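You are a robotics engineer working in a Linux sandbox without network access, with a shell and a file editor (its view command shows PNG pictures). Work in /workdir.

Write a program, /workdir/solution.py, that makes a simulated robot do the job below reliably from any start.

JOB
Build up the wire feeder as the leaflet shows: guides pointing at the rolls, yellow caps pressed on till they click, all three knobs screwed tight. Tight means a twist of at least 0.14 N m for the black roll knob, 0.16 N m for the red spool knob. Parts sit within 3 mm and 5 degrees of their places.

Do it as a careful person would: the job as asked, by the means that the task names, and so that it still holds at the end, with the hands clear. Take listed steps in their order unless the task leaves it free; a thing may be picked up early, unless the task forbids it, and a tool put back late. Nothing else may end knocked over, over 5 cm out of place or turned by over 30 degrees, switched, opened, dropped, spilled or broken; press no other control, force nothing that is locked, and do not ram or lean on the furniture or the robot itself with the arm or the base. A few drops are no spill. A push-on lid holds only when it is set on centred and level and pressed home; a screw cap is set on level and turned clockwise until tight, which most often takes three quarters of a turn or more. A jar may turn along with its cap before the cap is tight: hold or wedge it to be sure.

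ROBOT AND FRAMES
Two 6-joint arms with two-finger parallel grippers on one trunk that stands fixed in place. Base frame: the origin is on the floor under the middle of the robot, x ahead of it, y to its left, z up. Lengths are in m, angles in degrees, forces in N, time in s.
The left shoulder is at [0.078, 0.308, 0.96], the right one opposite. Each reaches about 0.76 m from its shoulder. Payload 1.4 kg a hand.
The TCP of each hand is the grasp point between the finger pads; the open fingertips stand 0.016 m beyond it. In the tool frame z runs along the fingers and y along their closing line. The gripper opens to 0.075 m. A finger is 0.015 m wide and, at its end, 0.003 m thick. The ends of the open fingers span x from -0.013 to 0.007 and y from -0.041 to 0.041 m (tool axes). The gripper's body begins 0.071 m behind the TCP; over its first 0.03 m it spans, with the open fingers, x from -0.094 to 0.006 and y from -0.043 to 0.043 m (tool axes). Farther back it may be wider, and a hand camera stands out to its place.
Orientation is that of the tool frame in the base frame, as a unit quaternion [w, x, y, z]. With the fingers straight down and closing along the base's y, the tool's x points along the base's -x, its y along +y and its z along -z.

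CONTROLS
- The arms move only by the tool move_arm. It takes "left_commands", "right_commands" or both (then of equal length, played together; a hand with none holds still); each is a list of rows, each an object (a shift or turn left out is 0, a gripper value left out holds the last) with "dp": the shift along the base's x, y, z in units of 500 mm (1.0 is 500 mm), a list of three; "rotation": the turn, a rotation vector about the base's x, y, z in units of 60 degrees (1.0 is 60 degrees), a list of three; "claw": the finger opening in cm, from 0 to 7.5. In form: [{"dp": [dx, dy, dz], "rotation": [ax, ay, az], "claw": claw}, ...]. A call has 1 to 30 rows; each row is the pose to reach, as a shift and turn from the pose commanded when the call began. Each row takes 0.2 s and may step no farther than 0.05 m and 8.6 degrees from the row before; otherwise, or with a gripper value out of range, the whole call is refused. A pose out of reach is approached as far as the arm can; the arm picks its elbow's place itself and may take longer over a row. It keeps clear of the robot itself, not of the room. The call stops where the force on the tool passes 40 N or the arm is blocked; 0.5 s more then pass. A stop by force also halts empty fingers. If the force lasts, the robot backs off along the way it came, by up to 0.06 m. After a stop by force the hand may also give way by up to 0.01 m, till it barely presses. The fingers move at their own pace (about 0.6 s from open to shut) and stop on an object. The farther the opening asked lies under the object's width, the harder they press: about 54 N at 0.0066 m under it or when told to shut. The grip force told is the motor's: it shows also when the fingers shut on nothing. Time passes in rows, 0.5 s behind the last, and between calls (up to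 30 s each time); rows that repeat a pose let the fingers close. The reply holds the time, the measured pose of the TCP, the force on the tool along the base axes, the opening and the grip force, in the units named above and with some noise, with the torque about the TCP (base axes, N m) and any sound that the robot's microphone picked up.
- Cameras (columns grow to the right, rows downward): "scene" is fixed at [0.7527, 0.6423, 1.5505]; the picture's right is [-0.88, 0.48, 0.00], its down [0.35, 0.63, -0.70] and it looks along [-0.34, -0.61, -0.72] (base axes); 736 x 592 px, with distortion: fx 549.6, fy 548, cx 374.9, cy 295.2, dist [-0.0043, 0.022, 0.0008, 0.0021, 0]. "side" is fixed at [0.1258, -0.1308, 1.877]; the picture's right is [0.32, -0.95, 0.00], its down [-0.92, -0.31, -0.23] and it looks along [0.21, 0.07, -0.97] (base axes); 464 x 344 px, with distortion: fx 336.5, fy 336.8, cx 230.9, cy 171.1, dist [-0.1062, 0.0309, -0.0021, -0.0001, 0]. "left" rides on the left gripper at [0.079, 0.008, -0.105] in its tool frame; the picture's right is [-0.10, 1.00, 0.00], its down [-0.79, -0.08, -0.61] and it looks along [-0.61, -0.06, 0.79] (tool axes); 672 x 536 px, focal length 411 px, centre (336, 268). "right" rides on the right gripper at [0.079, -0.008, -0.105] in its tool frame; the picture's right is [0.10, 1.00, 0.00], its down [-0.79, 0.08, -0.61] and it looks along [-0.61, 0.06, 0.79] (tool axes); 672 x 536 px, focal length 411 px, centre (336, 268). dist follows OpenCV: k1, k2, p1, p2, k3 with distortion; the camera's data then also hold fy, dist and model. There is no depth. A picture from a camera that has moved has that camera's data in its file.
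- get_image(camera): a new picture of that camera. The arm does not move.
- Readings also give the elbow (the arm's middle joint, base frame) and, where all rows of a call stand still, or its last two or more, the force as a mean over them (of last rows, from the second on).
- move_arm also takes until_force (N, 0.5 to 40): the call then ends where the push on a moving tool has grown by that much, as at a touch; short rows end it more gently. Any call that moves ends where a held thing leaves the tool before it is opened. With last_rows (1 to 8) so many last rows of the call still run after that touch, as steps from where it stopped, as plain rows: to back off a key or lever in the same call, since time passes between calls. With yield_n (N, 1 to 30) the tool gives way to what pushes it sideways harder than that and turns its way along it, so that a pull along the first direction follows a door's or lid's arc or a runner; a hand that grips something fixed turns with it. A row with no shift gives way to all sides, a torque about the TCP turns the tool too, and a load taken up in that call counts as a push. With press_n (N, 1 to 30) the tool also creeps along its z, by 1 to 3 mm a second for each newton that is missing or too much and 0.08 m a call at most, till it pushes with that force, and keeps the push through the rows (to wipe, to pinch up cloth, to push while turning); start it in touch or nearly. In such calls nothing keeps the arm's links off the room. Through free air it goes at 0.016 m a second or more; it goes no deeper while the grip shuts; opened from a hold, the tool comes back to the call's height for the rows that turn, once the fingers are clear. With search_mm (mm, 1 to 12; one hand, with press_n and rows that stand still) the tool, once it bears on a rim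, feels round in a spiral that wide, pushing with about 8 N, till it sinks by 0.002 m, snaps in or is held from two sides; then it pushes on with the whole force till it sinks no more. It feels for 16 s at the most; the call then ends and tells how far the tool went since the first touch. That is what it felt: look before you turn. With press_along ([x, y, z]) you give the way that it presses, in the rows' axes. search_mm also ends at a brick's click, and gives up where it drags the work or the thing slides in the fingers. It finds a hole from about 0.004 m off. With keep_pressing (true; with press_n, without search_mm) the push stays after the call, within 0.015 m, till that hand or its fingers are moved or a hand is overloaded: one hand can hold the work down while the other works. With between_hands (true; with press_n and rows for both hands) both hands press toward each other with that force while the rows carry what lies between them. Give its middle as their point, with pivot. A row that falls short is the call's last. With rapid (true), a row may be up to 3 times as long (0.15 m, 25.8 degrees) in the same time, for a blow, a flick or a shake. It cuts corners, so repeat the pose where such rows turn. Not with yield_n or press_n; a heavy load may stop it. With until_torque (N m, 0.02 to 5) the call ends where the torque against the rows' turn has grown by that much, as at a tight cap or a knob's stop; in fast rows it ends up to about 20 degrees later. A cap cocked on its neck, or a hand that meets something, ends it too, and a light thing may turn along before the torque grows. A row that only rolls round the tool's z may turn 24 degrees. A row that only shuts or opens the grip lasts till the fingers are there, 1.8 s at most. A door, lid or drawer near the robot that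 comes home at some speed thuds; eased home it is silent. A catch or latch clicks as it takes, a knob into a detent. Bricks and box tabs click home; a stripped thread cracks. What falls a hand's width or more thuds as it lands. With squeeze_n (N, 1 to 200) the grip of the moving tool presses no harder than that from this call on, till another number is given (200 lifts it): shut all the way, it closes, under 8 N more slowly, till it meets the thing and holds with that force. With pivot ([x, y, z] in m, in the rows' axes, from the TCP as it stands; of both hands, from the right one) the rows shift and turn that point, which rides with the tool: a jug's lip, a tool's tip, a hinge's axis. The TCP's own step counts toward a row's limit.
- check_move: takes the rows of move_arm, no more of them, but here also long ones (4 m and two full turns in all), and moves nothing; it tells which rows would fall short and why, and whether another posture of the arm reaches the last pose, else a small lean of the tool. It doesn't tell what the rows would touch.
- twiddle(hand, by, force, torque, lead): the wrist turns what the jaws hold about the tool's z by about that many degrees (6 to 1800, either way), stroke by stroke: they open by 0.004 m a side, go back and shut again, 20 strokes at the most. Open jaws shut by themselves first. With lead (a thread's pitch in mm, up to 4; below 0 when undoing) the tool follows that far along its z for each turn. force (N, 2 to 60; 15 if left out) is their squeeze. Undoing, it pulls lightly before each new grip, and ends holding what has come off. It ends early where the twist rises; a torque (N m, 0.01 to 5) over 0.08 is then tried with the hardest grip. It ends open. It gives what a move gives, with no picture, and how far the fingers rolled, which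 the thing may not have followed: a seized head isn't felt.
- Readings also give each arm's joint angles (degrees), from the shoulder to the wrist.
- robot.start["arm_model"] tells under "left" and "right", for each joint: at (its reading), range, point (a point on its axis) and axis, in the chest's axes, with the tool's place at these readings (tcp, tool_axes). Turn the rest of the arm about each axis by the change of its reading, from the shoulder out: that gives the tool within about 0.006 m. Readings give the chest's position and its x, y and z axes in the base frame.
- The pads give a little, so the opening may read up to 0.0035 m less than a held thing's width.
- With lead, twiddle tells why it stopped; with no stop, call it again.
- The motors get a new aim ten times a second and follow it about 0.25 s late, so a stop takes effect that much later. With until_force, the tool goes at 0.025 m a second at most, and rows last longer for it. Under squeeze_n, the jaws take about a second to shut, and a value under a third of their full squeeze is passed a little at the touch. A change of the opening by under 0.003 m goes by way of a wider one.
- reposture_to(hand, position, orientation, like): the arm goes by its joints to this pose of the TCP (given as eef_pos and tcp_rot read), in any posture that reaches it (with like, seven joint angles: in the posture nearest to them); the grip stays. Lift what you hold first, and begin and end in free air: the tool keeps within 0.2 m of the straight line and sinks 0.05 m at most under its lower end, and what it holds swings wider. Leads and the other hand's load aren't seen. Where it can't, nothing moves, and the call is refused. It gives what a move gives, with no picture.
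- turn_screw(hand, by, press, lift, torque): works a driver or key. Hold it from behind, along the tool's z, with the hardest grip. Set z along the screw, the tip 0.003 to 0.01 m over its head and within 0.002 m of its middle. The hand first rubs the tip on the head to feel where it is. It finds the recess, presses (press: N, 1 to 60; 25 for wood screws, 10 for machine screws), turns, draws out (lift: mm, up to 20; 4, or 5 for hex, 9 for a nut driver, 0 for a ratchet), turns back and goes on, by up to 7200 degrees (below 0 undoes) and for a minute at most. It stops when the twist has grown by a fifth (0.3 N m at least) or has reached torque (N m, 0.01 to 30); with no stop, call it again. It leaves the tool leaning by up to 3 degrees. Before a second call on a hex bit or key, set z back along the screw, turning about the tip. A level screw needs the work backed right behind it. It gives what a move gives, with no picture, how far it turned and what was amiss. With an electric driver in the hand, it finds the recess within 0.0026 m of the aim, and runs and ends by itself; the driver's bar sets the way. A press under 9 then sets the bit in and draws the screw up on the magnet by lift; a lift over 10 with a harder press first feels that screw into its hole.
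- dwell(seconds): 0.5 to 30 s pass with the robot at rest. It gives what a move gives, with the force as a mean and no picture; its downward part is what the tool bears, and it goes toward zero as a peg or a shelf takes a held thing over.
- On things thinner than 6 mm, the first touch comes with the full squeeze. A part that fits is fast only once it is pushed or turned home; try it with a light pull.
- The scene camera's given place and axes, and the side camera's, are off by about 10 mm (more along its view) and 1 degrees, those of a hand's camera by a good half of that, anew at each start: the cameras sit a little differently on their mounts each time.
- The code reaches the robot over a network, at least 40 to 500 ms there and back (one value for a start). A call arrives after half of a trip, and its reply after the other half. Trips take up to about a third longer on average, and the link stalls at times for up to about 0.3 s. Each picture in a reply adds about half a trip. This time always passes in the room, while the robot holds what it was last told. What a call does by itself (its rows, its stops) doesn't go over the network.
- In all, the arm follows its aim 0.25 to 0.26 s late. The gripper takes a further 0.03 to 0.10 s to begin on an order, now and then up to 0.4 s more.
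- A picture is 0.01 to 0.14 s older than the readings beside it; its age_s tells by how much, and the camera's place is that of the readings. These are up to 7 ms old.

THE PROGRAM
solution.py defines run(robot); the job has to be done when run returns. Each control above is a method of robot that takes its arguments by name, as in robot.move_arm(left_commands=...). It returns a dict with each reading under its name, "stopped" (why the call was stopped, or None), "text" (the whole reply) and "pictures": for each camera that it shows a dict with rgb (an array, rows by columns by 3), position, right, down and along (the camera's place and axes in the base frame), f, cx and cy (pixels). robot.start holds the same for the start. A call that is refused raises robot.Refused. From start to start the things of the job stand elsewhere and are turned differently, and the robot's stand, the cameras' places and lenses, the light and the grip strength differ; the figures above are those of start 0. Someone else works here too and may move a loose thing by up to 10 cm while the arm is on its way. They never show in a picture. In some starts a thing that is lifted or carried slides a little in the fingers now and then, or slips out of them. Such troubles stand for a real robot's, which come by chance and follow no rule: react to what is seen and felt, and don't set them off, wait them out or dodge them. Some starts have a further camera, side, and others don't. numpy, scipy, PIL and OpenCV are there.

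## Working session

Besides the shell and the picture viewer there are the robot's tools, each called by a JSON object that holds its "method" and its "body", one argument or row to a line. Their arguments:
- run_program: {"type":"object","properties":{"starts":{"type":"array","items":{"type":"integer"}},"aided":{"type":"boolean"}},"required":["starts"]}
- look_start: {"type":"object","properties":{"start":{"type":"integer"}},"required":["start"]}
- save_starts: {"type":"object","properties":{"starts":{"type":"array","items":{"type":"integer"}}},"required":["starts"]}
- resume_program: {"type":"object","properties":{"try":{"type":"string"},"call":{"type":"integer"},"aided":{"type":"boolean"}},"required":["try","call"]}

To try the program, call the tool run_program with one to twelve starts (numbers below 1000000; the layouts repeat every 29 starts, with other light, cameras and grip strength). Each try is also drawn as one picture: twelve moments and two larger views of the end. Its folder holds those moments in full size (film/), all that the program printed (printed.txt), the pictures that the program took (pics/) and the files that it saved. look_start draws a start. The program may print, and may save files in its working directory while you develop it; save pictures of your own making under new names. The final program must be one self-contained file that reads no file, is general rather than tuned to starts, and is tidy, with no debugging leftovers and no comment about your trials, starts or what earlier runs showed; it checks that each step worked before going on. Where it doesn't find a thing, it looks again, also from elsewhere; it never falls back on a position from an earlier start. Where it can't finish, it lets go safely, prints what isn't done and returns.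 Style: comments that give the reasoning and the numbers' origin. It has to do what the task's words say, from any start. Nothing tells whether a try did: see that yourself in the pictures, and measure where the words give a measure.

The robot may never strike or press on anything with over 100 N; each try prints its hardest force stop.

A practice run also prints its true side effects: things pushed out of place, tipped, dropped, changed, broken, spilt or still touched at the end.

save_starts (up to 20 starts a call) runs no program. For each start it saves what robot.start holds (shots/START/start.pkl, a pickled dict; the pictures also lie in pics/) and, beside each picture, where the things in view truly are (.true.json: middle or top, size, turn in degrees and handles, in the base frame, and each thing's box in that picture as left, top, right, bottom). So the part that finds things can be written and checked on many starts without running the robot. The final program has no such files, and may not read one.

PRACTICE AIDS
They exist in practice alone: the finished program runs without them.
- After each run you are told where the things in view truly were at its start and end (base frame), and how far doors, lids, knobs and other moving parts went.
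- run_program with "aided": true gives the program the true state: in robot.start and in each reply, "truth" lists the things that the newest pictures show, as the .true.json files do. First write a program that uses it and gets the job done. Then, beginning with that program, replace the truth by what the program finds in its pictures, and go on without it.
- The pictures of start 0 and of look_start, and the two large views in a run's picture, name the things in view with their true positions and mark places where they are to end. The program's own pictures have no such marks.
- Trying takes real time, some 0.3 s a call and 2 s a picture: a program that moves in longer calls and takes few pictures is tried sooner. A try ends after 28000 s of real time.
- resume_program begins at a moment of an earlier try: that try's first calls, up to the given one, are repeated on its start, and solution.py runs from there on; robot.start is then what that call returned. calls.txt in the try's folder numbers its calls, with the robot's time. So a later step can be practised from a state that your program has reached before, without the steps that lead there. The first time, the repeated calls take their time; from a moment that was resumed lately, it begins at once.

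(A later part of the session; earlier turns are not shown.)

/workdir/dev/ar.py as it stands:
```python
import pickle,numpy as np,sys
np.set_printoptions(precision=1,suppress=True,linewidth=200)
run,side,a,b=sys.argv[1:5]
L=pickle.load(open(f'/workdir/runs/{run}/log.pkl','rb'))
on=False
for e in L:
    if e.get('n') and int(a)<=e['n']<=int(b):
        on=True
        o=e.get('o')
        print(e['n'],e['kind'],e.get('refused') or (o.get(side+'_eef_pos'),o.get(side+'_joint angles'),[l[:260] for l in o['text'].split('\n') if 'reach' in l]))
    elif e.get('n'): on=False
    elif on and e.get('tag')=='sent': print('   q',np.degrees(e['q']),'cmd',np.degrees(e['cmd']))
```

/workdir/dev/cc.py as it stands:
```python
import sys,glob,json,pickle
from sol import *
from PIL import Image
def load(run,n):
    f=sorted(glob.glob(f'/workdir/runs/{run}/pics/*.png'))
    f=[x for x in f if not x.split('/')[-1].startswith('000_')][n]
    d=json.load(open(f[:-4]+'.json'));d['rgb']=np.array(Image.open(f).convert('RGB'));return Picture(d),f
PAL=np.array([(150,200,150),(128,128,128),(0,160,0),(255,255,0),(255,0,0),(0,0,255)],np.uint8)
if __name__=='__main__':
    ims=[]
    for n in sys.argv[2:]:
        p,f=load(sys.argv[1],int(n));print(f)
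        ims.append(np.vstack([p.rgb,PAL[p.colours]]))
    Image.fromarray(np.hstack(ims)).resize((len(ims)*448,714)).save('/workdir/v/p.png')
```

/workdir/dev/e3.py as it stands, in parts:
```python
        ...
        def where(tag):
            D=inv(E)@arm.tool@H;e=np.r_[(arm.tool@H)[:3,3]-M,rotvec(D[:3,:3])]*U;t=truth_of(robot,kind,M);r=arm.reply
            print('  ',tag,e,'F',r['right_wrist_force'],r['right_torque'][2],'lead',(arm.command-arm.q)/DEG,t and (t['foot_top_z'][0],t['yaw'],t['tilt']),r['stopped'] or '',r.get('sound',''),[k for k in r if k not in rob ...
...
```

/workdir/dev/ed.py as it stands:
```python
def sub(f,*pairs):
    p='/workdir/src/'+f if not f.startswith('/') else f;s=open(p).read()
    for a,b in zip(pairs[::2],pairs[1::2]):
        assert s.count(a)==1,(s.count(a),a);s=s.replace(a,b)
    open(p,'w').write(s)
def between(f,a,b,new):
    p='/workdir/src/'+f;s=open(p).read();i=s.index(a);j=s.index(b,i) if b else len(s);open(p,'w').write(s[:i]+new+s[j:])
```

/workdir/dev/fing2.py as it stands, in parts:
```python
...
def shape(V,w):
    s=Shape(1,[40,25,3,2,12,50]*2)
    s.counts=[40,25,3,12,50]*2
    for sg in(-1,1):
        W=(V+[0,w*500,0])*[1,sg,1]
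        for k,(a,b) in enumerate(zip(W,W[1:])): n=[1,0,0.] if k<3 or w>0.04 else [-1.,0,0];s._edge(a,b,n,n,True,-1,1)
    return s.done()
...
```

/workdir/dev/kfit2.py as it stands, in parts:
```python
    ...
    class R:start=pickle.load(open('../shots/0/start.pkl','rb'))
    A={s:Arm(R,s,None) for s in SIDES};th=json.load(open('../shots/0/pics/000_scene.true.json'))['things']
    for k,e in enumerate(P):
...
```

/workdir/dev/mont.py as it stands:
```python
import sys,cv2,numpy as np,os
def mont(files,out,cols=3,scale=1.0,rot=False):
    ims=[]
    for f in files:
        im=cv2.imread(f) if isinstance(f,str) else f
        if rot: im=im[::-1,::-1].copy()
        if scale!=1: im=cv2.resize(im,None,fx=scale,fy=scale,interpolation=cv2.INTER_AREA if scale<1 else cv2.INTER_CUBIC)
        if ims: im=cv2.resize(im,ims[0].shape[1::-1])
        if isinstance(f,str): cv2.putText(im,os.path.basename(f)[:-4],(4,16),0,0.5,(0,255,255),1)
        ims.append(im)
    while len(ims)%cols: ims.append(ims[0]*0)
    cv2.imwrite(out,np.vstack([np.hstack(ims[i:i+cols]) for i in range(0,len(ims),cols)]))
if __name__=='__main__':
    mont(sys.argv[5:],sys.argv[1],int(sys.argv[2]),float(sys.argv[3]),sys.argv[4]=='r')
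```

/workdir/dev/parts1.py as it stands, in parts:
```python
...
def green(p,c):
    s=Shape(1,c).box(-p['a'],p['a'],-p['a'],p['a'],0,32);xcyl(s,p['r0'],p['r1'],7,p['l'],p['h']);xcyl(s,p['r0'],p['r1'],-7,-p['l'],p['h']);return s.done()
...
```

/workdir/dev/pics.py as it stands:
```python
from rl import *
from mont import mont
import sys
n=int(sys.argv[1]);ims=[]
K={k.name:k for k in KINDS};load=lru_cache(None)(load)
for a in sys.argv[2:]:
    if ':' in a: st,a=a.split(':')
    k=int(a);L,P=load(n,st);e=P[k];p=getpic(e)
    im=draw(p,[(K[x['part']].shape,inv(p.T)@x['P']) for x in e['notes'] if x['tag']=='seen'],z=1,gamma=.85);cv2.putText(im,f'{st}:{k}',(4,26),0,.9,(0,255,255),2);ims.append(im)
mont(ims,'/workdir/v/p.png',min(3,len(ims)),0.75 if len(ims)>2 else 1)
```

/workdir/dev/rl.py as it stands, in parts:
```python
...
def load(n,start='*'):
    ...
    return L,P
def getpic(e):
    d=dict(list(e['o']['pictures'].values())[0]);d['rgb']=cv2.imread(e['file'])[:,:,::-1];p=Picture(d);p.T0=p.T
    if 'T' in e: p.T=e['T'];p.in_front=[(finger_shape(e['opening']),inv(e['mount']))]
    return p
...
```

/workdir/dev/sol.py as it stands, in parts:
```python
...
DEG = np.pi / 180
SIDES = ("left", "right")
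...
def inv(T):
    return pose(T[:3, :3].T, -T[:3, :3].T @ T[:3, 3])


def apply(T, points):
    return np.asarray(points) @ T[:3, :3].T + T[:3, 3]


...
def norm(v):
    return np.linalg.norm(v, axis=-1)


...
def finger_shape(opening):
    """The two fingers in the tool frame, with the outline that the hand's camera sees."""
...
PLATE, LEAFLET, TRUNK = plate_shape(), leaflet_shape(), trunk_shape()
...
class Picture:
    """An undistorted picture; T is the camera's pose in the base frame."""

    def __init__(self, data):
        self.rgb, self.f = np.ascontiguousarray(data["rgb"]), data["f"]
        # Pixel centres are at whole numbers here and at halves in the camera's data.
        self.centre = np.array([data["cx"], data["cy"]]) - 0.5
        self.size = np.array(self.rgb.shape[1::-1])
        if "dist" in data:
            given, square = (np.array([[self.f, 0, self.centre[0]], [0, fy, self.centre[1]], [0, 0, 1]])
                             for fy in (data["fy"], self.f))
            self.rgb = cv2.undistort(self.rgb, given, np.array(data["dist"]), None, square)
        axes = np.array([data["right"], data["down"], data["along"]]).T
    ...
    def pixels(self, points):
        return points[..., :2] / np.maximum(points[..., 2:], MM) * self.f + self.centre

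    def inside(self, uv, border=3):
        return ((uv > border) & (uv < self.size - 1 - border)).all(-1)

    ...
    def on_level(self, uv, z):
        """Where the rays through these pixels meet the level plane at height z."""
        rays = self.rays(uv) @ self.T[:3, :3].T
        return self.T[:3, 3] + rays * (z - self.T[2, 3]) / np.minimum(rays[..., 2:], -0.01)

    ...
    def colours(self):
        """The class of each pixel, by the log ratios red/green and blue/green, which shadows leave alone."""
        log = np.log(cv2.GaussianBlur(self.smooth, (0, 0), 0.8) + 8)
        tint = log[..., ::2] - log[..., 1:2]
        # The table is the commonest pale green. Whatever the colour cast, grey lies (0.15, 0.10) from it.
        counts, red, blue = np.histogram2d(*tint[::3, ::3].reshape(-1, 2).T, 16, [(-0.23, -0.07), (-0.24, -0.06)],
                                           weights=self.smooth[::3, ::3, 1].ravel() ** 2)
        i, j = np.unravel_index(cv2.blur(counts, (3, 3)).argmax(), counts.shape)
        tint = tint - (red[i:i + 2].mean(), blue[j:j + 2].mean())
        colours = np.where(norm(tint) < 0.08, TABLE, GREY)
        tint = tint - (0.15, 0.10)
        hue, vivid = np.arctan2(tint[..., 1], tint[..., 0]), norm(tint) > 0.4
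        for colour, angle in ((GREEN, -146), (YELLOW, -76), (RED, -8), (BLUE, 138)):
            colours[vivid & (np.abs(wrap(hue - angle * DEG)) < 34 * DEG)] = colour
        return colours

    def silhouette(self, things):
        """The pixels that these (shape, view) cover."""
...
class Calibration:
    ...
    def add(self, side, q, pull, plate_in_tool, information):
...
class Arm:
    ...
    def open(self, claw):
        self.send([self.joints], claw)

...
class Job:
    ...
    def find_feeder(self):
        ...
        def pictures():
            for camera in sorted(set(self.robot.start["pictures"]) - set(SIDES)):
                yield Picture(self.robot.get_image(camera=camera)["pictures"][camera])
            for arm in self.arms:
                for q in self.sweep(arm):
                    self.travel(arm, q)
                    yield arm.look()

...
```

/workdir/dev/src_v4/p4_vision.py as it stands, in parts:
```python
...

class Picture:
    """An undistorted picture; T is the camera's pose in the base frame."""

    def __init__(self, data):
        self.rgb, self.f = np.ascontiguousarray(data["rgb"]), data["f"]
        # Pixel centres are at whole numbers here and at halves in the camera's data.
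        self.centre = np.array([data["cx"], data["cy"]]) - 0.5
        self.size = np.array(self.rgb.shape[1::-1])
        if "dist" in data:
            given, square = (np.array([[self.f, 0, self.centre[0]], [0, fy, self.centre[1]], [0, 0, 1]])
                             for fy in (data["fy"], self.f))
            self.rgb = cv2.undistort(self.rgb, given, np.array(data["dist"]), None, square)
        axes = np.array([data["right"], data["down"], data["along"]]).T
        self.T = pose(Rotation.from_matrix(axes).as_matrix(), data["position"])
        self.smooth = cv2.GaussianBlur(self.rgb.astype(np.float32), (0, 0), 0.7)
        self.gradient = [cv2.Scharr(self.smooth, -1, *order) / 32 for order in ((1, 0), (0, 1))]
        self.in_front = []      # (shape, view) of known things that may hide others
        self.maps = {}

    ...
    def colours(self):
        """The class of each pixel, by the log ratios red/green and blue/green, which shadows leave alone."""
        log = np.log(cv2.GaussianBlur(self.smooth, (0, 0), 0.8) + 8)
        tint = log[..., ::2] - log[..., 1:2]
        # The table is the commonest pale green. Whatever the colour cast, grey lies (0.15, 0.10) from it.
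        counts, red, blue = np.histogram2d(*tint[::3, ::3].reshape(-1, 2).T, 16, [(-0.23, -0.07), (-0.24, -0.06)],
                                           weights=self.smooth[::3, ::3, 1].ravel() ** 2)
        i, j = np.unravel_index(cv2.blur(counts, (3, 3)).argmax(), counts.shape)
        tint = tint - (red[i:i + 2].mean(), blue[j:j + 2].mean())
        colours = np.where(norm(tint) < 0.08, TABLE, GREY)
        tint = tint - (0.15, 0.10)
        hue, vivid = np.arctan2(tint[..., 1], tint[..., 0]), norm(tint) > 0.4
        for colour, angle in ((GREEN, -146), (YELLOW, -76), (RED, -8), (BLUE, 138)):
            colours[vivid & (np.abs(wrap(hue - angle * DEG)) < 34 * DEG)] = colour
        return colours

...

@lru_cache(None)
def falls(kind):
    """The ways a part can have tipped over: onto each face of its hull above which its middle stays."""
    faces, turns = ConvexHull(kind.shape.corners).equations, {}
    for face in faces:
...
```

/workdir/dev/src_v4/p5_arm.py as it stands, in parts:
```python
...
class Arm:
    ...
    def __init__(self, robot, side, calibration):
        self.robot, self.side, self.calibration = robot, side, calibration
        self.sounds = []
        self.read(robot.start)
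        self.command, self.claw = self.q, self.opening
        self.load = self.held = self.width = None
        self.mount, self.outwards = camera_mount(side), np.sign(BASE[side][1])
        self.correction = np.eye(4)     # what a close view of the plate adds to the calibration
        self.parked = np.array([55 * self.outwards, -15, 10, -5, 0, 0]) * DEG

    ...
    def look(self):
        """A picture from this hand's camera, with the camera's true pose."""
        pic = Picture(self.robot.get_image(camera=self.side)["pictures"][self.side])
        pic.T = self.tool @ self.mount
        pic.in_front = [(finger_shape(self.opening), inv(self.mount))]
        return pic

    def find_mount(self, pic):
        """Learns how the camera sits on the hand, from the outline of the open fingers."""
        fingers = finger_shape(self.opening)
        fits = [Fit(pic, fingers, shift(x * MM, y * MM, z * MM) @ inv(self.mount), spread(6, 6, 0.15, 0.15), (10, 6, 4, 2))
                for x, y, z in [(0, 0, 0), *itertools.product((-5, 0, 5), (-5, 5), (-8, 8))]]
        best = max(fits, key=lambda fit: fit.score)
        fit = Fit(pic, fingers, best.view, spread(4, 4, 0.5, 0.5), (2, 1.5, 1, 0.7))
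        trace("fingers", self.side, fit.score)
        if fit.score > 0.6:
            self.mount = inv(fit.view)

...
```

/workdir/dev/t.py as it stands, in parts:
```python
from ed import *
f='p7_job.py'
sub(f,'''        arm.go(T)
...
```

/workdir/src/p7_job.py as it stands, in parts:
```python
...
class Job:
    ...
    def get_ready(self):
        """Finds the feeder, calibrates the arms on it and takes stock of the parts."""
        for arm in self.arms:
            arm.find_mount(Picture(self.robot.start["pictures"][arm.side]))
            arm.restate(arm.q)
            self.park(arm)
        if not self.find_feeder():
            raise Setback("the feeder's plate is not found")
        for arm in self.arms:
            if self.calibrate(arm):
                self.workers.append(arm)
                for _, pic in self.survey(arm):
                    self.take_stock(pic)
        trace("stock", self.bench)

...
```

```bash
cd /workdir/dev; cat > wb.py <<'E'
from rl import *
import json
def tint(p):
    log=np.log(cv2.GaussianBlur(p.smooth,(0,0),.8)+8);return log[...,::2]-log[...,1:2]
R=[]
for d in sorted(glob.glob('/workdir/runs/0[12][0-9]_start*')):
    n,st=d.split('/')[-1].split('_start')
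    if int(n)<17 or any(r[0]==st for r in R): continue
    try: L,P=load(n,st)
    except Exception: continue
    for side in SIDES:
        rows=[]
        for e in [e for e in P if e.get('side')==side][8::3][:14]:
            p=getpic(e);t=tint(p)
            uv=np.mgrid[0:672:4,0:536:4].reshape(2,-1).T;W=apply(inv(e['plate']),p.on_level(uv,.74))
            hid=cv2.dilate(p.silhouette(p.in_front+[(PLATE,inv(p.T)@e['plate'])]),np.ones((15,15)))
            ok=(abs(W[:,0])<.45)&(W[:,1]>-.15)&(W[:,1]<.12)&(hid[uv[:,1],uv[:,0]]==0)&(uv[:,1]<420)
            f=cv2.erode(p.silhouette(p.in_front),np.ones((25,25)))>0;f[470:,220:450]=True
            m=p.smooth[f];fm=np.median(np.log(m[:,::2]+.5)-np.log(m[:,1:2]+.5),0)
            if ok.sum()>1500: rows.append([*np.median(t[uv[ok,1],uv[ok,0]],0),*fm,np.median(m[:,1]),np.median(p.smooth[uv[ok,1],uv[ok,0],1])])
        if rows: rows=np.array(rows);R.append((st,side,rows))
pickle.dump(R,open('wb.pkl','wb'))
M=np.array([np.median(r[2],0) for r in R]);S=np.array([r[2].std(0) for r in R])
print(len(M),'mean',M.mean(0),'sd',M.std(0),'min',M.min(0),'max',M.max(0),'within',np.median(S,0))
A=np.vstack([r[2] for r in R]);D=A[:,:2]-A[:,2:4];print('table-finger',np.percentile(D,[0,1,10,50,90,99,100],axis=0).T)
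for r,m in sorted(zip(R,M),key=lambda x:x[1][0])[-4:]+sorted(zip(R,M),key=lambda x:x[1][0])[:3]: print(r[0],r[1],m)
E
python wb.py
```

```text
88 mean [ -0.12  -0.14   0.02  -0.05  56.66 100.62] sd [ 0.04  0.03  0.04  0.04  9.42 14.69] min [-0.2  -0.21 -0.06 -0.13 36.54 66.39] max [  0.1   -0.06   0.18   0.05  81.62 162.93] within [ 0.03  0.02  0.01  0.01  7.85 11.93]
table-finger [[-0.46 -0.18 -0.16 -0.14 -0.07  0.01  0.05]
 [-0.13 -0.12 -0.11 -0.09 -0.04  0.05  0.48]]
19 right [-0.06 -0.19  0.1  -0.1  56.09 90.95]
16 left [ -0.05  -0.13   0.1   -0.08  55.14 117.77]
32 left [  0.01  -0.11   0.04  -0.06  45.4  101.81]
40 right [ 0.1  -0.09  0.18 -0.13 51.19 97.77]
35 left [-0.2  -0.06 -0.06  0.05 65.21 78.72]
68 left [ -0.18  -0.09  -0.06   0.01  48.71 118.71]
11 left [ -0.18  -0.14  -0.03  -0.03  81.62 119.14]
```

```bash
cd /workdir/dev; cat > wb2.py <<'E'
from rl import *
import json
from mont import mont
def tint(p):
    log=np.log(cv2.GaussianBlur(p.smooth,(0,0),.8)+8);return log[...,::2]-log[...,1:2]
def pic0(f):
    d=json.load(open(f[:-4]+'.json'));d['rgb']=cv2.imread(f)[:,:,::-1];return Picture(d)
if __name__=='__main__':
  for cam in ('scene','side','left','right'):
    R=[]
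    for f in sorted(glob.glob(f'/workdir/shots/*/pics/000_{cam}.png')):
        p=pic0(f);t=tint(p);tr=json.load(open(f.replace(cam,'scene')[:-4]+'.true.json'));tr=tr if isinstance(tr,list) else tr['things']
        W=np.array([[x['centre'][0]+a,x['centre'][1]+b,.74] for x in tr if 'guide' in x['name'] or 'cap' in x['name'] or 'knob' in x['name'] or 'roll' in x['name'] for a in(-.035,0,.035) for b in(-.035,0,.035)])
        uv=p.pixels(apply(inv(p.T),W));uv=uv[p.inside(uv)&((uv[:,1]<250)|(cam[0]=='s'))].astype(int)
        if len(uv)<12: continue
        h,w=t.shape[:2];tb=np.median(t[uv[:,1],uv[:,0]],0)
        R.append([*tb,*tb-np.median(t,(0,1)),*tb-np.median(t[-h//8:,w//3:-w//3],(0,1))])
    R=np.array(R);print(cam,len(R));print(np.percentile(R,[0,10,50,90,100],axis=0))
  mont([cv2.resize(cv2.imread(f'/workdir/shots/{s}/pics/000_{c}.png'),(400,320)) for c in('scene','side') for s in (1001,1007,1012,10)],'/workdir/v/p.png',4,1)
E
python wb2.py
```

```text
scene 49
[[-0.19 -0.21 -0.13 -0.1  -0.17 -0.1 ]
 [-0.17 -0.17 -0.11 -0.07 -0.12 -0.03]
 [-0.12 -0.14 -0.05 -0.02  0.01  0.  ]
 [-0.09 -0.09 -0.01 -0.    0.02  0.02]
 [-0.01 -0.06 -0.    0.    0.07  0.14]]
side 49
[[-0.2  -0.22 -0.12 -0.09 -0.18 -0.14]
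 [-0.17 -0.18 -0.1  -0.08 -0.17 -0.12]
 [-0.12 -0.14 -0.06 -0.02 -0.14 -0.09]
 [-0.08 -0.1  -0.01 -0.    0.02  0.05]
 [-0.01 -0.08  0.01  0.01  0.08  0.14]]
left 41
[[-0.19 -0.2  -0.12 -0.08 -0.19 -0.13]
 [-0.18 -0.18 -0.1  -0.06 -0.17 -0.12]
 [-0.13 -0.14 -0.03 -0.01 -0.16 -0.11]
 [-0.1  -0.1  -0.   -0.01 -0.13 -0.1 ]
 [-0.07 -0.07  0.   -0.   -0.12 -0.09]]
right 35
[[-0.19 -0.22 -0.12 -0.1  -0.18 -0.14]
 [-0.16 -0.17 -0.11 -0.08 -0.17 -0.13]
 [-0.12 -0.15 -0.03 -0.02 -0.16 -0.11]
 [-0.09 -0.12 -0.01 -0.01 -0.13 -0.1 ]
 [-0.03 -0.07  0.01 -0.01 -0.08 -0.09]]
```

View /workdir/v/p.png

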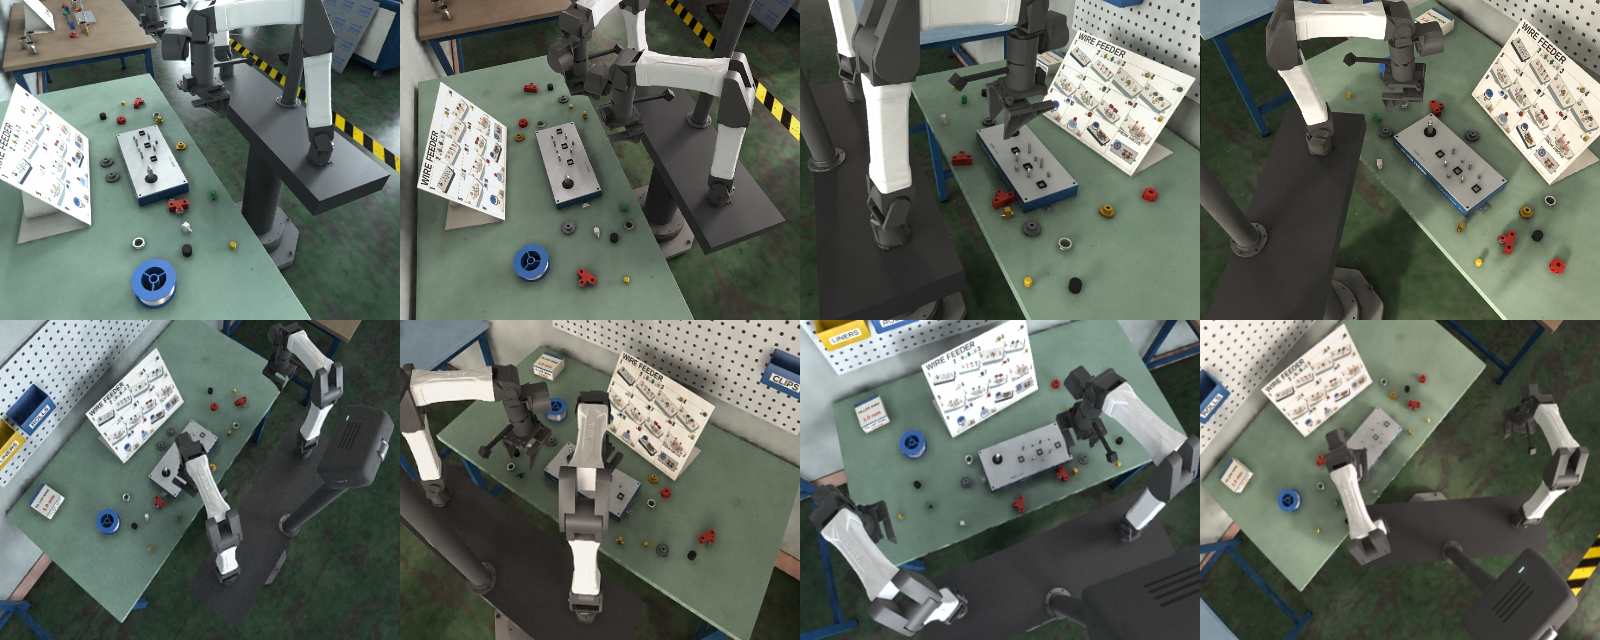

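```bash
cd /workdir/dev; cat > wb3.py <<'E'
from wb2 import *
def grey(t,pc):
    t=t[::3,::3].reshape(-1,2);t=t[norm(t)<.4];s=t.sum(1);lo,hi=np.percentile(s,pc);return np.median(t[(s>lo)&(s<hi)],0)
PC=((75,95),(80,100))
for cam in ('scene','side'):
    R=[]
    for f in sorted(glob.glob(f'/workdir/shots/*/pics/000_{cam}.png')):
        p=pic0(f);t=tint(p);tr=json.load(open(f.replace(cam,'scene')[:-4]+'.true.json'));tr=tr if isinstance(tr,list) else tr['things']
        W=np.array([[x['centre'][0]+a,x['centre'][1]+b,.74] for x in tr if 'guide' in x['name'] or 'cap' in x['name'] or 'knob' in x['name'] or 'roll' in x['name'] for a in(-.035,0,.035) for b in(-.035,0,.035)])
        uv=p.pixels(apply(inv(p.T),W));uv=uv[p.inside(uv)].astype(int);tb=np.median(t[uv[:,1],uv[:,0]],0)
        R.append(np.concatenate([tb-grey(t,pc) for pc in PC]))
    print(cam);print(np.percentile(R,[0,10,50,90,100],axis=0))
R=[];F=sorted(glob.glob('/workdir/runs/023_*/pics/*_[lr]*.png'))[::2]
for f in F:
    p=pic0(f);t=tint(p);h,w=t.shape[:2];g=np.median(t[-h//8:,w//3:-w//3],(0,1));R.append(np.concatenate([g-grey(t,pc) for pc in PC]))
print(len(R));print(np.percentile(R,[0,1,10,50,90,99,100],axis=0))
E
python wb3.py
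```

```text
scene
[[-0.16 -0.13 -0.17 -0.15]
 [-0.15 -0.12 -0.16 -0.13]
 [-0.14 -0.11 -0.14 -0.11]
 [-0.13 -0.1  -0.13 -0.1 ]
 [-0.11 -0.09 -0.12 -0.09]]
side
[[-0.16 -0.13 -0.17 -0.14]
 [-0.16 -0.12 -0.17 -0.13]
 [-0.15 -0.11 -0.15 -0.11]
 [-0.12 -0.1  -0.13 -0.1 ]
 [-0.08 -0.08 -0.09 -0.09]]
728
[[-0.16 -0.11 -0.16 -0.11]
 [-0.07 -0.08 -0.08 -0.08]
 [-0.02 -0.03 -0.02 -0.03]
 [-0.   -0.01 -0.   -0.01]
 [ 0.01  0.    0.   -0.  ]
 [ 0.03  0.01  0.02  0.01]
 [ 0.07  0.02  0.07  0.01]]
```

```bash
cd /workdir/dev; cp sol.py sol_old.py; python - <<'E'
from ed import *
between('p4_vision.py','''        log = np.log(cv2.GaussianBlur(self.smooth''','''        colours = np.where(norm(tint) < 0.08''',
'''        def tints(rgb):
            log = np.log(cv2.GaussianBlur(rgb, (0, 0), 0.8) + 8)
            return log[..., ::2] - log[..., 1:2]

        # Grey things show the colour cast: the gripper at the foot of a hand's picture, or the least green of all that is pale.
        pale = tints(self.smooth if self.fixed else self.smooth[-55:, 230:-230]).reshape(-1, 2)
        pale = pale[norm(pale - np.median(pale, 0)) < 0.3]
        red, blue = np.median(pale[pale.sum(1) >= np.percentile(pale.sum(1), 70)], 0)
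        tint = tints(self.smooth * np.exp(np.float32([-red, 0, -blue])))
        # The table is the commonest pale green. Grey lies (0.15, 0.10) from it.
        counts, red, blue = np.histogram2d(*tint[::3, ::3].reshape(-1, 2).T, 14, [(-0.23, -0.09), (-0.18, -0.04)],
                                           weights=self.smooth[::3, ::3, 1].ravel() ** 2)
        i, j = np.unravel_index(cv2.blur(counts, (3, 3)).argmax(), counts.shape)
        tint = tint - (red[i:i + 2].mean(), blue[j:j + 2].mean())
''')
sub('p4_vision.py','''    """An undistorted picture; T is the camera's pose in the base frame."""

    def __init__(self, data):
        self.rgb, self.f = np.ascontiguousarray(data["rgb"]), data["f"]''',
'''    """An undistorted picture from a fixed camera or a hand's; T is the camera's pose in the base frame."""

    def __init__(self, data, fixed=False):
        self.rgb, self.f, self.fixed = np.ascontiguousarray(data["rgb"]), data["f"], fixed''')
sub('p7_job.py','''["pictures"][camera])''','''["pictures"][camera], fixed=True)''')
E
python build.py; sed -i 's/;p=Picture(d);p.T0/;p=Picture(d,"dist" in d);p.T0/' rl.py; sed -i 's/return Picture(d)$/return Picture(d,"dist" in d)/' wb2.py
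cat > wb4.py <<'E'
from wb2 import *
import sol_old
from cc import PAL
R=[]
for f in sorted(glob.glob('/workdir/runs/02[23]_*/pics/*.png'))[::2]+glob.glob('/workdir/shots/*/pics/*.png'):
    p=pic0(f);d=json.load(open(f[:-4]+'.json'));d['rgb']=cv2.imread(f)[:,:,::-1];o=sol_old.Picture(d)
    R.append(((p.colours!=o.colours).mean(),f))
R.sort(reverse=True);print(len(R),np.percentile([r[0] for r in R if 'start40' not in r[1]],[50,90,99,100]))
S=[r for r in R if 'start40' in r[1]][:1]+[r for r in R if 'start40' not in r[1]][:6];ims=[]
for c,f in S:
    print(round(c,2),f);p=pic0(f);d=json.load(open(f[:-4]+'.json'));d['rgb']=cv2.imread(f)[:,:,::-1];o=sol_old.Picture(d)
    ims.append(cv2.resize(np.vstack([p.rgb,PAL[o.colours],PAL[p.colours]])[:,:,::-1],(250,600),interpolation=cv2.INTER_AREA))
cv2.imwrite('/workdir/v/p.png',np.hstack(ims))
E
python wb4.py
```

```text
1646 [0.   0.01 0.03 0.48]
0.72 /workdir/runs/023_start40/pics/867_right.png
0.48 /workdir/shots/1012/pics/000_right.png
0.37 /workdir/shots/1013/pics/000_scene.png
0.34 /workdir/shots/24/pics/000_side.png
0.34 /workdir/runs/022_start24/pics/000_side.png
0.31 /workdir/runs/023_start53/pics/027_left.png
0.2 /workdir/runs/023_start116/pics/022_left.png
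```

View /workdir/v/p.png

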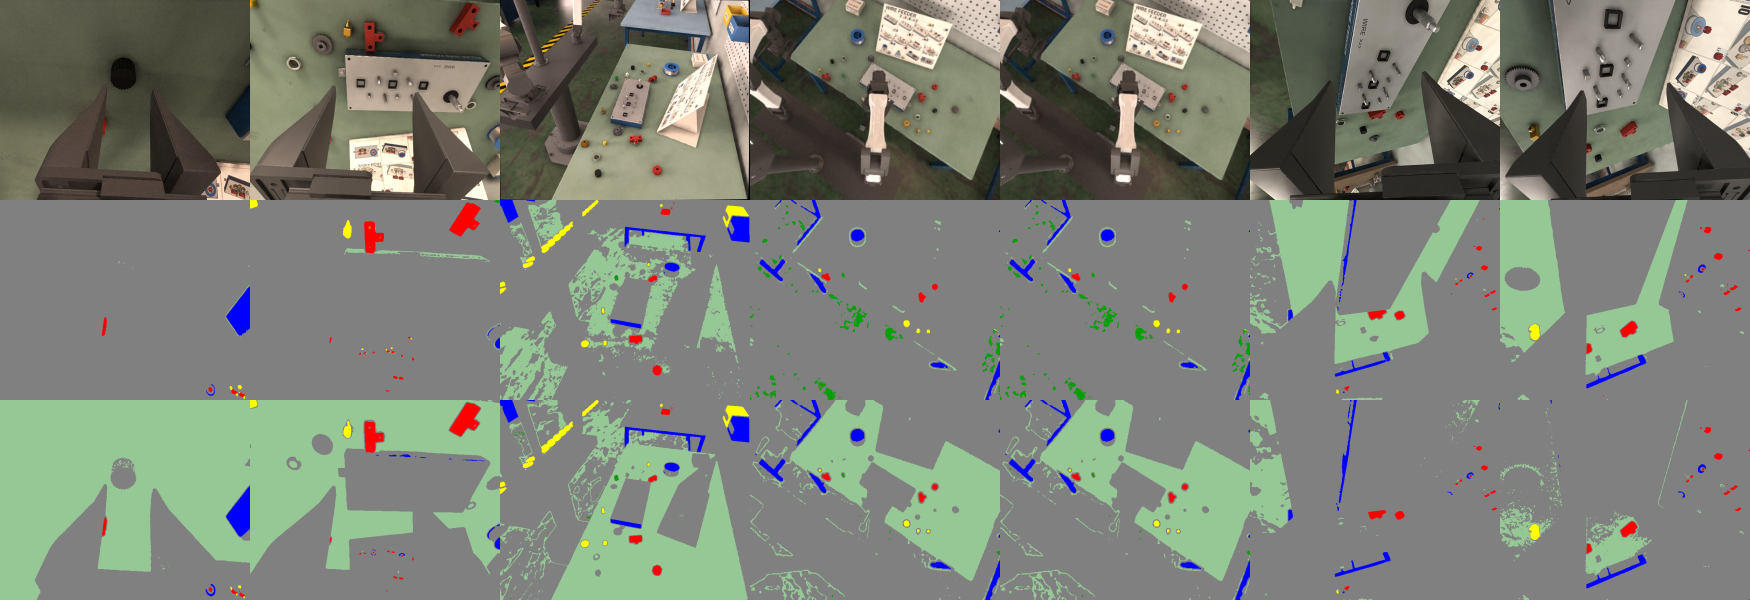

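```bash
cd /workdir/dev; cat > wb5.py <<'E'
from wb2 import *
def tints(rgb):
    log = np.log(cv2.GaussianBlur(rgb, (0, 0), 0.8) + 8)
    return log[..., ::2] - log[..., 1:2]
def cast(rgb,pc):
    pale=tints(rgb).reshape(-1,2);pale = pale[norm(pale - np.median(pale, 0)) < 0.3]
    return np.median(pale[pale.sum(1) >= np.percentile(pale.sum(1), pc)], 0)
R=[];seen=set();N=[]
for f in glob.glob('/workdir/shots/*/pics/000_[lr]*.png')+glob.glob('/workdir/runs/*/pics/000_[lr]*.png'):
    k=(f.split('/')[3].split('start')[-1],f[-8:])
    if k in seen: continue
    seen.add(k);p=pic0(f);t=tints(p.smooth)
    c0=cast(p.smooth[-55:,230:-230],0);x=(t-c0)[::2,::2].reshape(-1,2);w=p.smooth[::2,::2,1].ravel()
    x=x[(norm(x-(-.16,-.11))<.09)&(w>70)];tb=np.median(x,0)+c0
    R.append(np.r_[tb-c0,tb-cast(p.smooth,70),tb-cast(p.smooth[-150:],70),p.smooth[-55:,230:-230,1].mean(),c0]);N.append(k)
R=np.array(R);print(len(R));print(np.percentile(R,[0,2,10,50,90,98,100],axis=0))
E
python wb5.py
```

```text
138
[[ -0.18  -0.15  -0.18  -0.15  -0.19  -0.16  48.79  -0.05  -0.11]
 [ -0.17  -0.14  -0.17  -0.14  -0.18  -0.14  58.02  -0.04  -0.1 ]
 [ -0.17  -0.13  -0.16  -0.12  -0.17  -0.13  68.17  -0.02  -0.08]
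 [ -0.16  -0.11  -0.16  -0.11  -0.16  -0.12  99.28   0.02  -0.03]
 [ -0.13  -0.1   -0.14  -0.11  -0.14  -0.11 144.99   0.07   0.01]
 [ -0.11  -0.09  -0.12  -0.1   -0.12  -0.1  178.44   0.09   0.04]
 [ -0.1   -0.05  -0.11  -0.1   -0.12  -0.09 205.79   0.16   0.06]]
```

```bash
cd /workdir/dev; python - <<'E'
from ed import *
between('p4_vision.py','''        """The class of each pixel''','''                                           weights=''',
'''        """The class of each pixel."""
        tint = tints(self.smooth * self.balance)
        # The table is the commonest pale green. Grey lies (0.15, 0.10) from it.
        counts, red, blue = np.histogram2d(*tint[::3, ::3].reshape(-1, 2).T, 15, [(-0.23, -0.08), (-0.19, -0.04)],
''')
sub('p4_vision.py','''class Picture:
    """An undistorted picture from a fixed camera or a hand's; T is the camera's pose in the base frame."""

    def __init__(self, data, fixed=False):
        self.rgb, self.f, self.fixed = np.ascontiguousarray(data["rgb"]), data["f"], fixed''',
'''def tints(rgb):
    """The log ratios red/green and blue/green of each pixel, which shadows leave alone."""
    log = np.log(cv2.GaussianBlur(rgb, (0, 0), 0.8) + 8)
    return log[..., ::2] - log[..., 1:2]


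def white_balance(rgb):
    """Gains that undo a camera's colour cast. In a wide view the grey things are the least green of all that is pale."""
    pale = tints(rgb).reshape(-1, 2)
    pale = pale[norm(pale - np.median(pale, 0)) < 0.3]
    red, blue = np.median(pale[pale.sum(1) >= np.percentile(pale.sum(1), 70)], 0)
    return np.exp(np.float32([-red, 0, -blue]))


class Picture:
    """An undistorted picture; T is the camera's pose in the base frame."""

    def __init__(self, data, balance=None):
        self.rgb, self.f = np.ascontiguousarray(data["rgb"]), data["f"]''',
'''        self.gradient = [''','''        self.balance = white_balance(self.smooth) if balance is None else balance
        self.gradient = [''')
sub('p7_job.py','''["pictures"][camera], fixed=True)''','''["pictures"][camera])''',
'''arm.find_mount(Picture(''','''arm.learn_camera(Picture(''')
sub('p5_arm.py','''["pictures"][self.side])
''','''["pictures"][self.side], self.balance)
''','''    def find_mount(self, pic):
        """Learns how the camera sits on the hand, from the outline of the open fingers."""
        fingers = finger_shape(self.opening)
''','''    def learn_camera(self, pic):
        """Learns the camera's colour cast and, from the outline of the open fingers, how it sits on the hand."""
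        self.balance, fingers = pic.balance, finger_shape(self.opening)
''','self.load = self.held = self.width = None','self.load = self.held = self.width = self.balance = None')
sub('/workdir/dev/rl.py','''p=Picture(d,"dist" in d)''','''p=Picture(d,bal(e['file']))''','def getpic','''@lru_cache(None)
def _bal(f): return white_balance(cv2.GaussianBlur(cv2.imread(f)[:,:,::-1].astype(np.float32),(0,0),.7))
def bal(f): return _bal(os.path.dirname(f)+'/000_'+f.split('_')[-1])
def getpic''')
sub('/workdir/dev/wb2.py','"dist" in d','bal(f)')
E
python build.py; sed -i 's/\[::2\]+glob/+glob/' wb4.py; python wb4.py
```

```text
3095 [0.   0.01 0.02 0.48]
0.72 /workdir/runs/023_start40/pics/867_right.png
0.48 /workdir/shots/1012/pics/000_right.png
0.37 /workdir/shots/1013/pics/000_scene.png
0.34 /workdir/shots/24/pics/000_side.png
0.34 /workdir/runs/022_start24/pics/000_side.png
0.2 /workdir/runs/022_start39/pics/152_right.png
0.12 /workdir/runs/022_start16/pics/615_left.png
```

View /workdir/v/p.png

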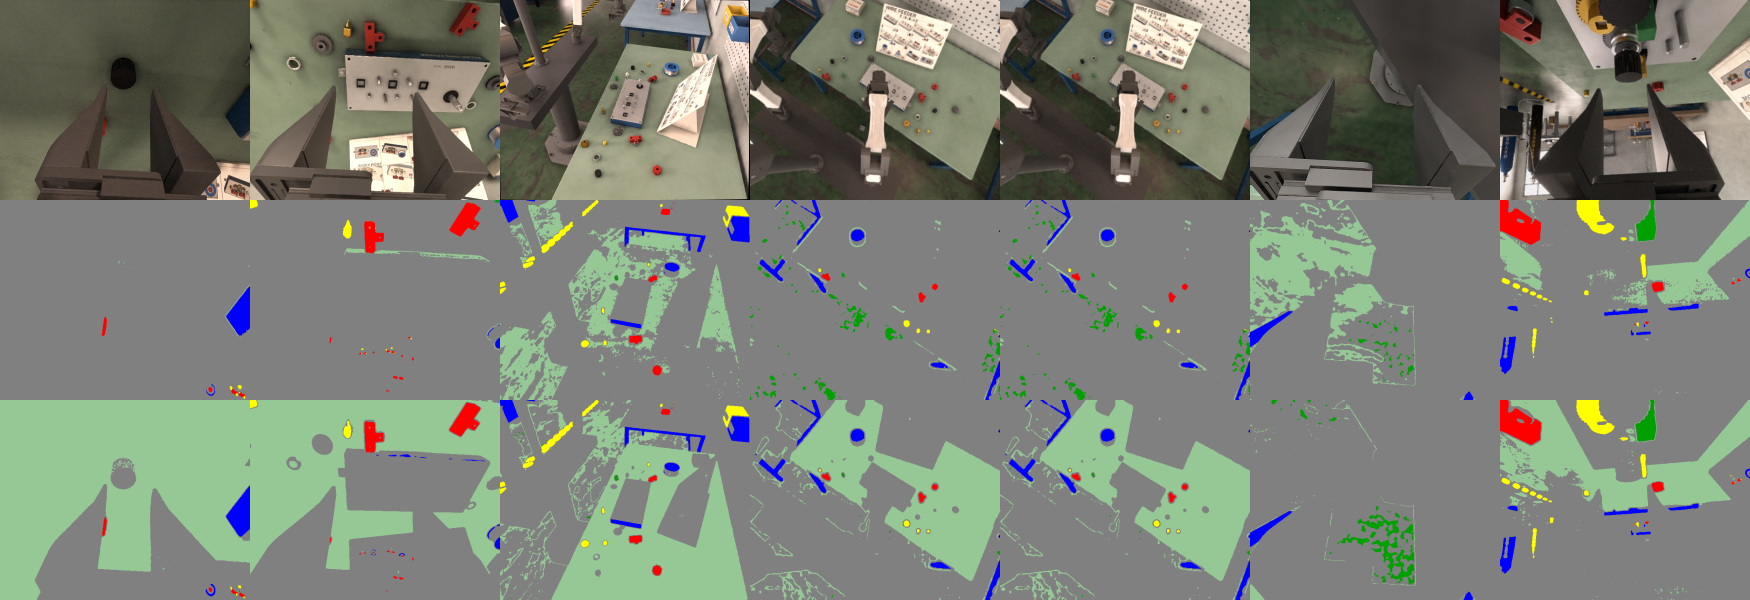

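```bash
cd /workdir/dev; grep -B14 "get round" ../runs/023_start41/out.txt | cut -c1-170 | head -11; python ar.py 023_start41 left 806 816 | cut -c1-200;  grep -B9 "get round" ../runs/023_start37/out.txt | cut -c1-170 | head -4; python pics.py 23 44:51 37:92 93 41:101 102 103
```

```text
1824s c801 p100 pressed [-0.3 1.5 9.3 0.3 -0.3 -0.4] F [-0.4 -0.3 8.5] tz 0.02 lead [-0.0 3.0 2.0 2.8 -0.4 -0.1] true z57 y-121 t0
1828s c802 p100 first turn [0.8 0.7 9.6 0.1 -0.7 -59.8] F [-4.0 -5.2 1.2] tz 0.07 lead [0.5 1.9 -0.2 1.2 -0.8 -1.6] true z57 y-180 t0
1833s c806 p101 align 0.59 107 [1.5 -0.1 -2.9]
1833s c806 p101 on seat red spool knob 0.84 332 [-0.8 0.6 10.6 -0.3 -0.1 -0.6]
1833s c806 p101 turning left 29 10
1853s c813 p102 align 0.71 92 [-2.5 0.6 -0.9]
1853s c813 p102 settle [1.4 -8.5 -0.2 2.4 0.4 -0.7] True
1856s c814 p102 settle [2.9 -18.6 -0.5 4.3 0.6 -0.7] True
1859s c815 p102 settle [3.2 -23.5 -0.6 5.8 0.8 -0.9] True
1861s c816 p102 settle [5.4 -35.6 -1.0 8.1 1.1 -1.3] True
1866s c817 p102 settle [-1.2 -14.7 -21.4 4.9 0.7 -0.7] False
806 get_image (None, None, [])
807 reposture_to ([0.1645, 0.4519, 1.0508], [-55.4, -15.6, 0.0, 100.7, 85.4, 90.1, 0.1], [])
808 move_arm ([0.1643, 0.4518, 1.0508], [-55.4, -15.6, 0.0, 100.7, 85.4, 90.1, 0.1], [])
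   q [-55.  -15.4  10.1  -5.1  -0.    0. ] cmd [-55.4 -16.1  10.8  -4.1   0.7   0.9]
809 reposture_to ([0.1643, 0.4518, 1.0508], [-55.4, -15.6, 0.0, 100.7, 85.4, 90.1, 0.1], [])
810 reposture_to ([0.1643, 0.4518, 1.0508], [-55.4, -15.6, 0.0, 100.7, 85.4, 90.1, 0.1], [])
811 move_arm ([0.4752, -0.0134, 0.9015], [35.2, 56.9, 0.0, 37.5, 79.9, 99.0, 97.2], [])
   q [-35.2  56.9 -52.5 -10.1   9.   97.2] cmd [-35.5  57.6 -51.8 -10.    9.7  98. ]
812 reposture_to ([0.4756, -0.0138, 0.9021], [35.2, 57.1, 0.0, 37.1, 80.0, 99.0, 97.3], [])
813 get_image (None, None, [])
814 move_arm ([0.4841, -0.0193, 0.9043], [35.1, 58.4, 0.0, 34.5, 79.4, 99.0, 96.8], [])
   q [-35.1  58.3 -55.5 -10.6   9.   96.8] cmd [-35.2  59.6 -56.3  -5.6   9.4  96. ]
815 move_arm ([0.4882, -0.0216, 0.9114], [35.1, 58.1, 0.0, 33.6, 79.0, 99.0, 96.8], [])
   q [-35.1  58.1 -56.4 -11.    9.   96.8] cmd [-35.2  59.1 -56.8  -5.3   9.4  96.3]
816 move_arm ([0.498, -0.029, 0.914], [35.1, 59.7, 0.0, 30.4, 78.3, 99.0, 96.8], [])
   q [-35.1  59.7 -59.6 -11.7   9.   96.8] cmd [-35.2  60.6 -60.   -2.9   9.4  96.3]
1734s c745 p91 on seat brass outlet guide 0.65 249 [0.1 -0.2 0.0 -1.0 0.1 0.3]
1734s c745 p91 move blue wire spool left 3.22 H 35 61.20 [674.0 377.7 762.2] [521.4 159.1 783.2]
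1755s c752 p92 tracked 0.78
1755s c752 p92 close 0 0.78 [-0.1 -0.6 0.3 -0.1 -0.1 -2.6]
```

View /workdir/v/p.png

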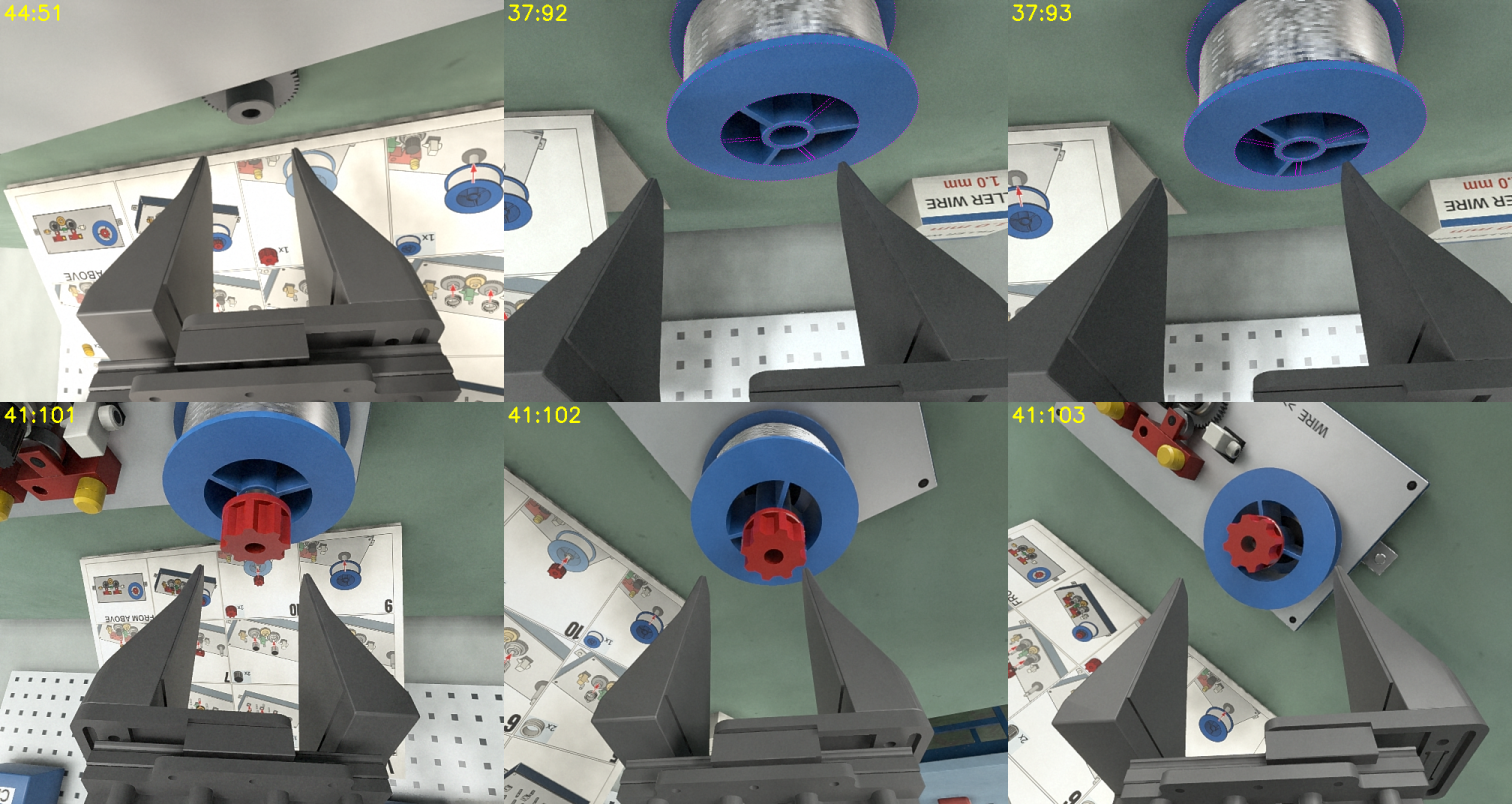

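```bash
cd /workdir/dev; python - <<'E'
from rl import *
L,P=load(23,41)
for e in L:
    if e.get('n') in (811,812,814,816,817,820,821) : o=e['o'];print(e['n'],o['left_wrist_force'],o['left_torque'],o['left_joint angles'],o['stopped'])
print([ (j['range']) for j in L[0]['o']['arm_model']['left']['joints']])
# where else does wrist pitch trail much?
for d in sorted(glob.glob('/workdir/runs/02[123]_*')):
    L=pickle.load(open(d+'/log.pkl','rb'));n=0;out=[]
    for e in L:
        n=e.get('n',n)
        if e.get('tag')=='sent' and e['q'][3]>-16*DEG and abs(e['q'][5])>45*DEG: out.append((n,e['side'][0],*np.round([e['q'][3]/DEG,e['q'][4]/DEG,e['q'][5]/DEG,(e['cmd']-e['q'])[3]/DEG]).astype(int).tolist()))
    print(d[-11:],len(out),sorted(out,key=lambda x:-x[2])[:2],[o for o in out if o[-1]>3][:3]) if out and (d[-11:-8]=='023' or any(o[-1]>3 for o in out)) else 0
E
```

```text
811 [-7.1, 6.6, -1.8] [-0.09, -0.03, -0.03] [35.2, 56.9, 0.0, 37.5, 79.9, 99.0, 97.2] None
812 [-2.2, 1.9, 0.4] [-0.08, -0.01, -0.04] [35.2, 57.1, 0.0, 37.1, 80.0, 99.0, 97.3] None
814 [-4.9, 4.2, -3.3] [-0.21, -0.25, 0.05] [35.1, 58.4, 0.0, 34.5, 79.4, 99.0, 96.8] None
816 [-0.8, 0.2, -0.6] [-0.33, -0.42, 0.05] [35.1, 59.7, 0.0, 30.4, 78.3, 99.0, 96.8] None
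817 [8.2, -5.0, 4.2] [0.05, 0.1, 0.03] [35.1, 54.1, 0.0, 46.6, 71.0, 99.0, 96.8] None
820 [2.3, -2.8, 8.9] [0.12, 0.23, -0.04] [34.9, 54.8, 0.0, 45.9, 71.7, 99.0, 96.8] None
821 [4.7, -2.8, 1.3] [-0.09, -0.07, 0.04] [34.9, 62.1, 0.0, 28.6, 77.4, 99.1, 96.9] NoneTraceback (most recent call last):
  File "<stdin>", line 5, in <module>
KeyError: 'joints'
```

```bash
cd /workdir/dev; python - <<'E'
from rl import *
L,P=load(23,41)
print(str(L[0]['o']['arm_model']['left'].get('range')))
for d in sorted(glob.glob('/workdir/runs/02[123]_*')+glob.glob('/workdir/runs/019_*')):
    L=pickle.load(open(d+'/log.pkl','rb'));n=0;out=[]
    for e in L:
        n=e.get('n',n)
        if e.get('tag')=='sent' and e['q'][3]>-20*DEG and abs(e['q'][5])>45*DEG: out.append((n,e['side'][0],*np.round([e['q'][3]/DEG,e['q'][4]/DEG,e['q'][5]/DEG,(e['cmd']-e['q'])[3]/DEG]).astype(int).tolist()))
    print(d[-11:],len(out),sorted(out,key=lambda x:-x[2])[:2],[o for o in out if o[-1]>3][:2]) if out and (d[-11:-8]=='023' or any(o[-1]>3 for o in out)) else 0
E
```

```text
[[-148.0, 173.0], [-88.0, 118.0], [0.0, 0.0], [2.0, 175.0], [-88.0, 88.0], [2.0, 178.0], [-118.0, 118.0]]
019_start13 252 [(1037, 'l', -2, 29, 81, 0), (1359, 'l', -2, 29, 80, 0)] [(1317, 'l', -12, 29, 79, 4)]
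/019_start2 153 [(535, 'r', -5, 25, 70, -4), (537, 'r', -9, 25, 69, -2)] [(966, 'l', -14, 25, 81, 8), (968, 'l', -15, 25, 82, 10)]
/019_start7 245 [(970, 'r', -5, 15, 85, 4), (973, 'r', -5, 15, 85, 3)] [(970, 'r', -5, 15, 85, 4), (1324, 'r', -5, 15, 85, 4)]
/021_start1 12 [(142, 'l', -10, -9, -52, 3), (143, 'l', -10, -9, -52, 0)] [(147, 'l', -10, -9, -52, 6)]
023_start35 9 [(75, 'r', -13, 31, -58, 1), (650, 'l', -13, -5, -53, 0)] []
023_start36 24 [(866, 'r', -11, 30, 83, -1), (868, 'r', -12, 30, 83, -1)] []
023_start37 73 [(511, 'r', -7, 16, 85, -1), (513, 'r', -8, 16, 84, -1)] []
023_start38 90 [(795, 'l', -1, 11, 95, 0), (915, 'l', -3, 11, 90, 2)] []
023_start40 70 [(930, 'l', -11, 7, 99, -1), (1040, 'l', -12, 8, 98, 1)] []
023_start41 79 [(828, 'l', -9, 9, 97, -1), (811, 'l', -10, 9, 97, 0)] [(814, 'l', -11, 9, 97, 5), (815, 'l', -11, 9, 97, 6)]
023_start43 23 [(208, 'r', -10, 26, 76, 1), (206, 'r', -12, 25, 76, 1)] []
023_start44 54 [(892, 'l', -8, 12, 74, -1), (893, 'l', -9, 12, 74, 0)] []
023_start53 68 [(451, 'r', -9, 13, 99, 0), (448, 'r', -11, 12, 98, 0)] []
023_start63 5 [(387, 'r', -18, 10, 96, -1), (87, 'r', -19, -31, 56, 0)] []
023_start68 1 [(28, 'l', -18, 34, 76, 1)] []
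```

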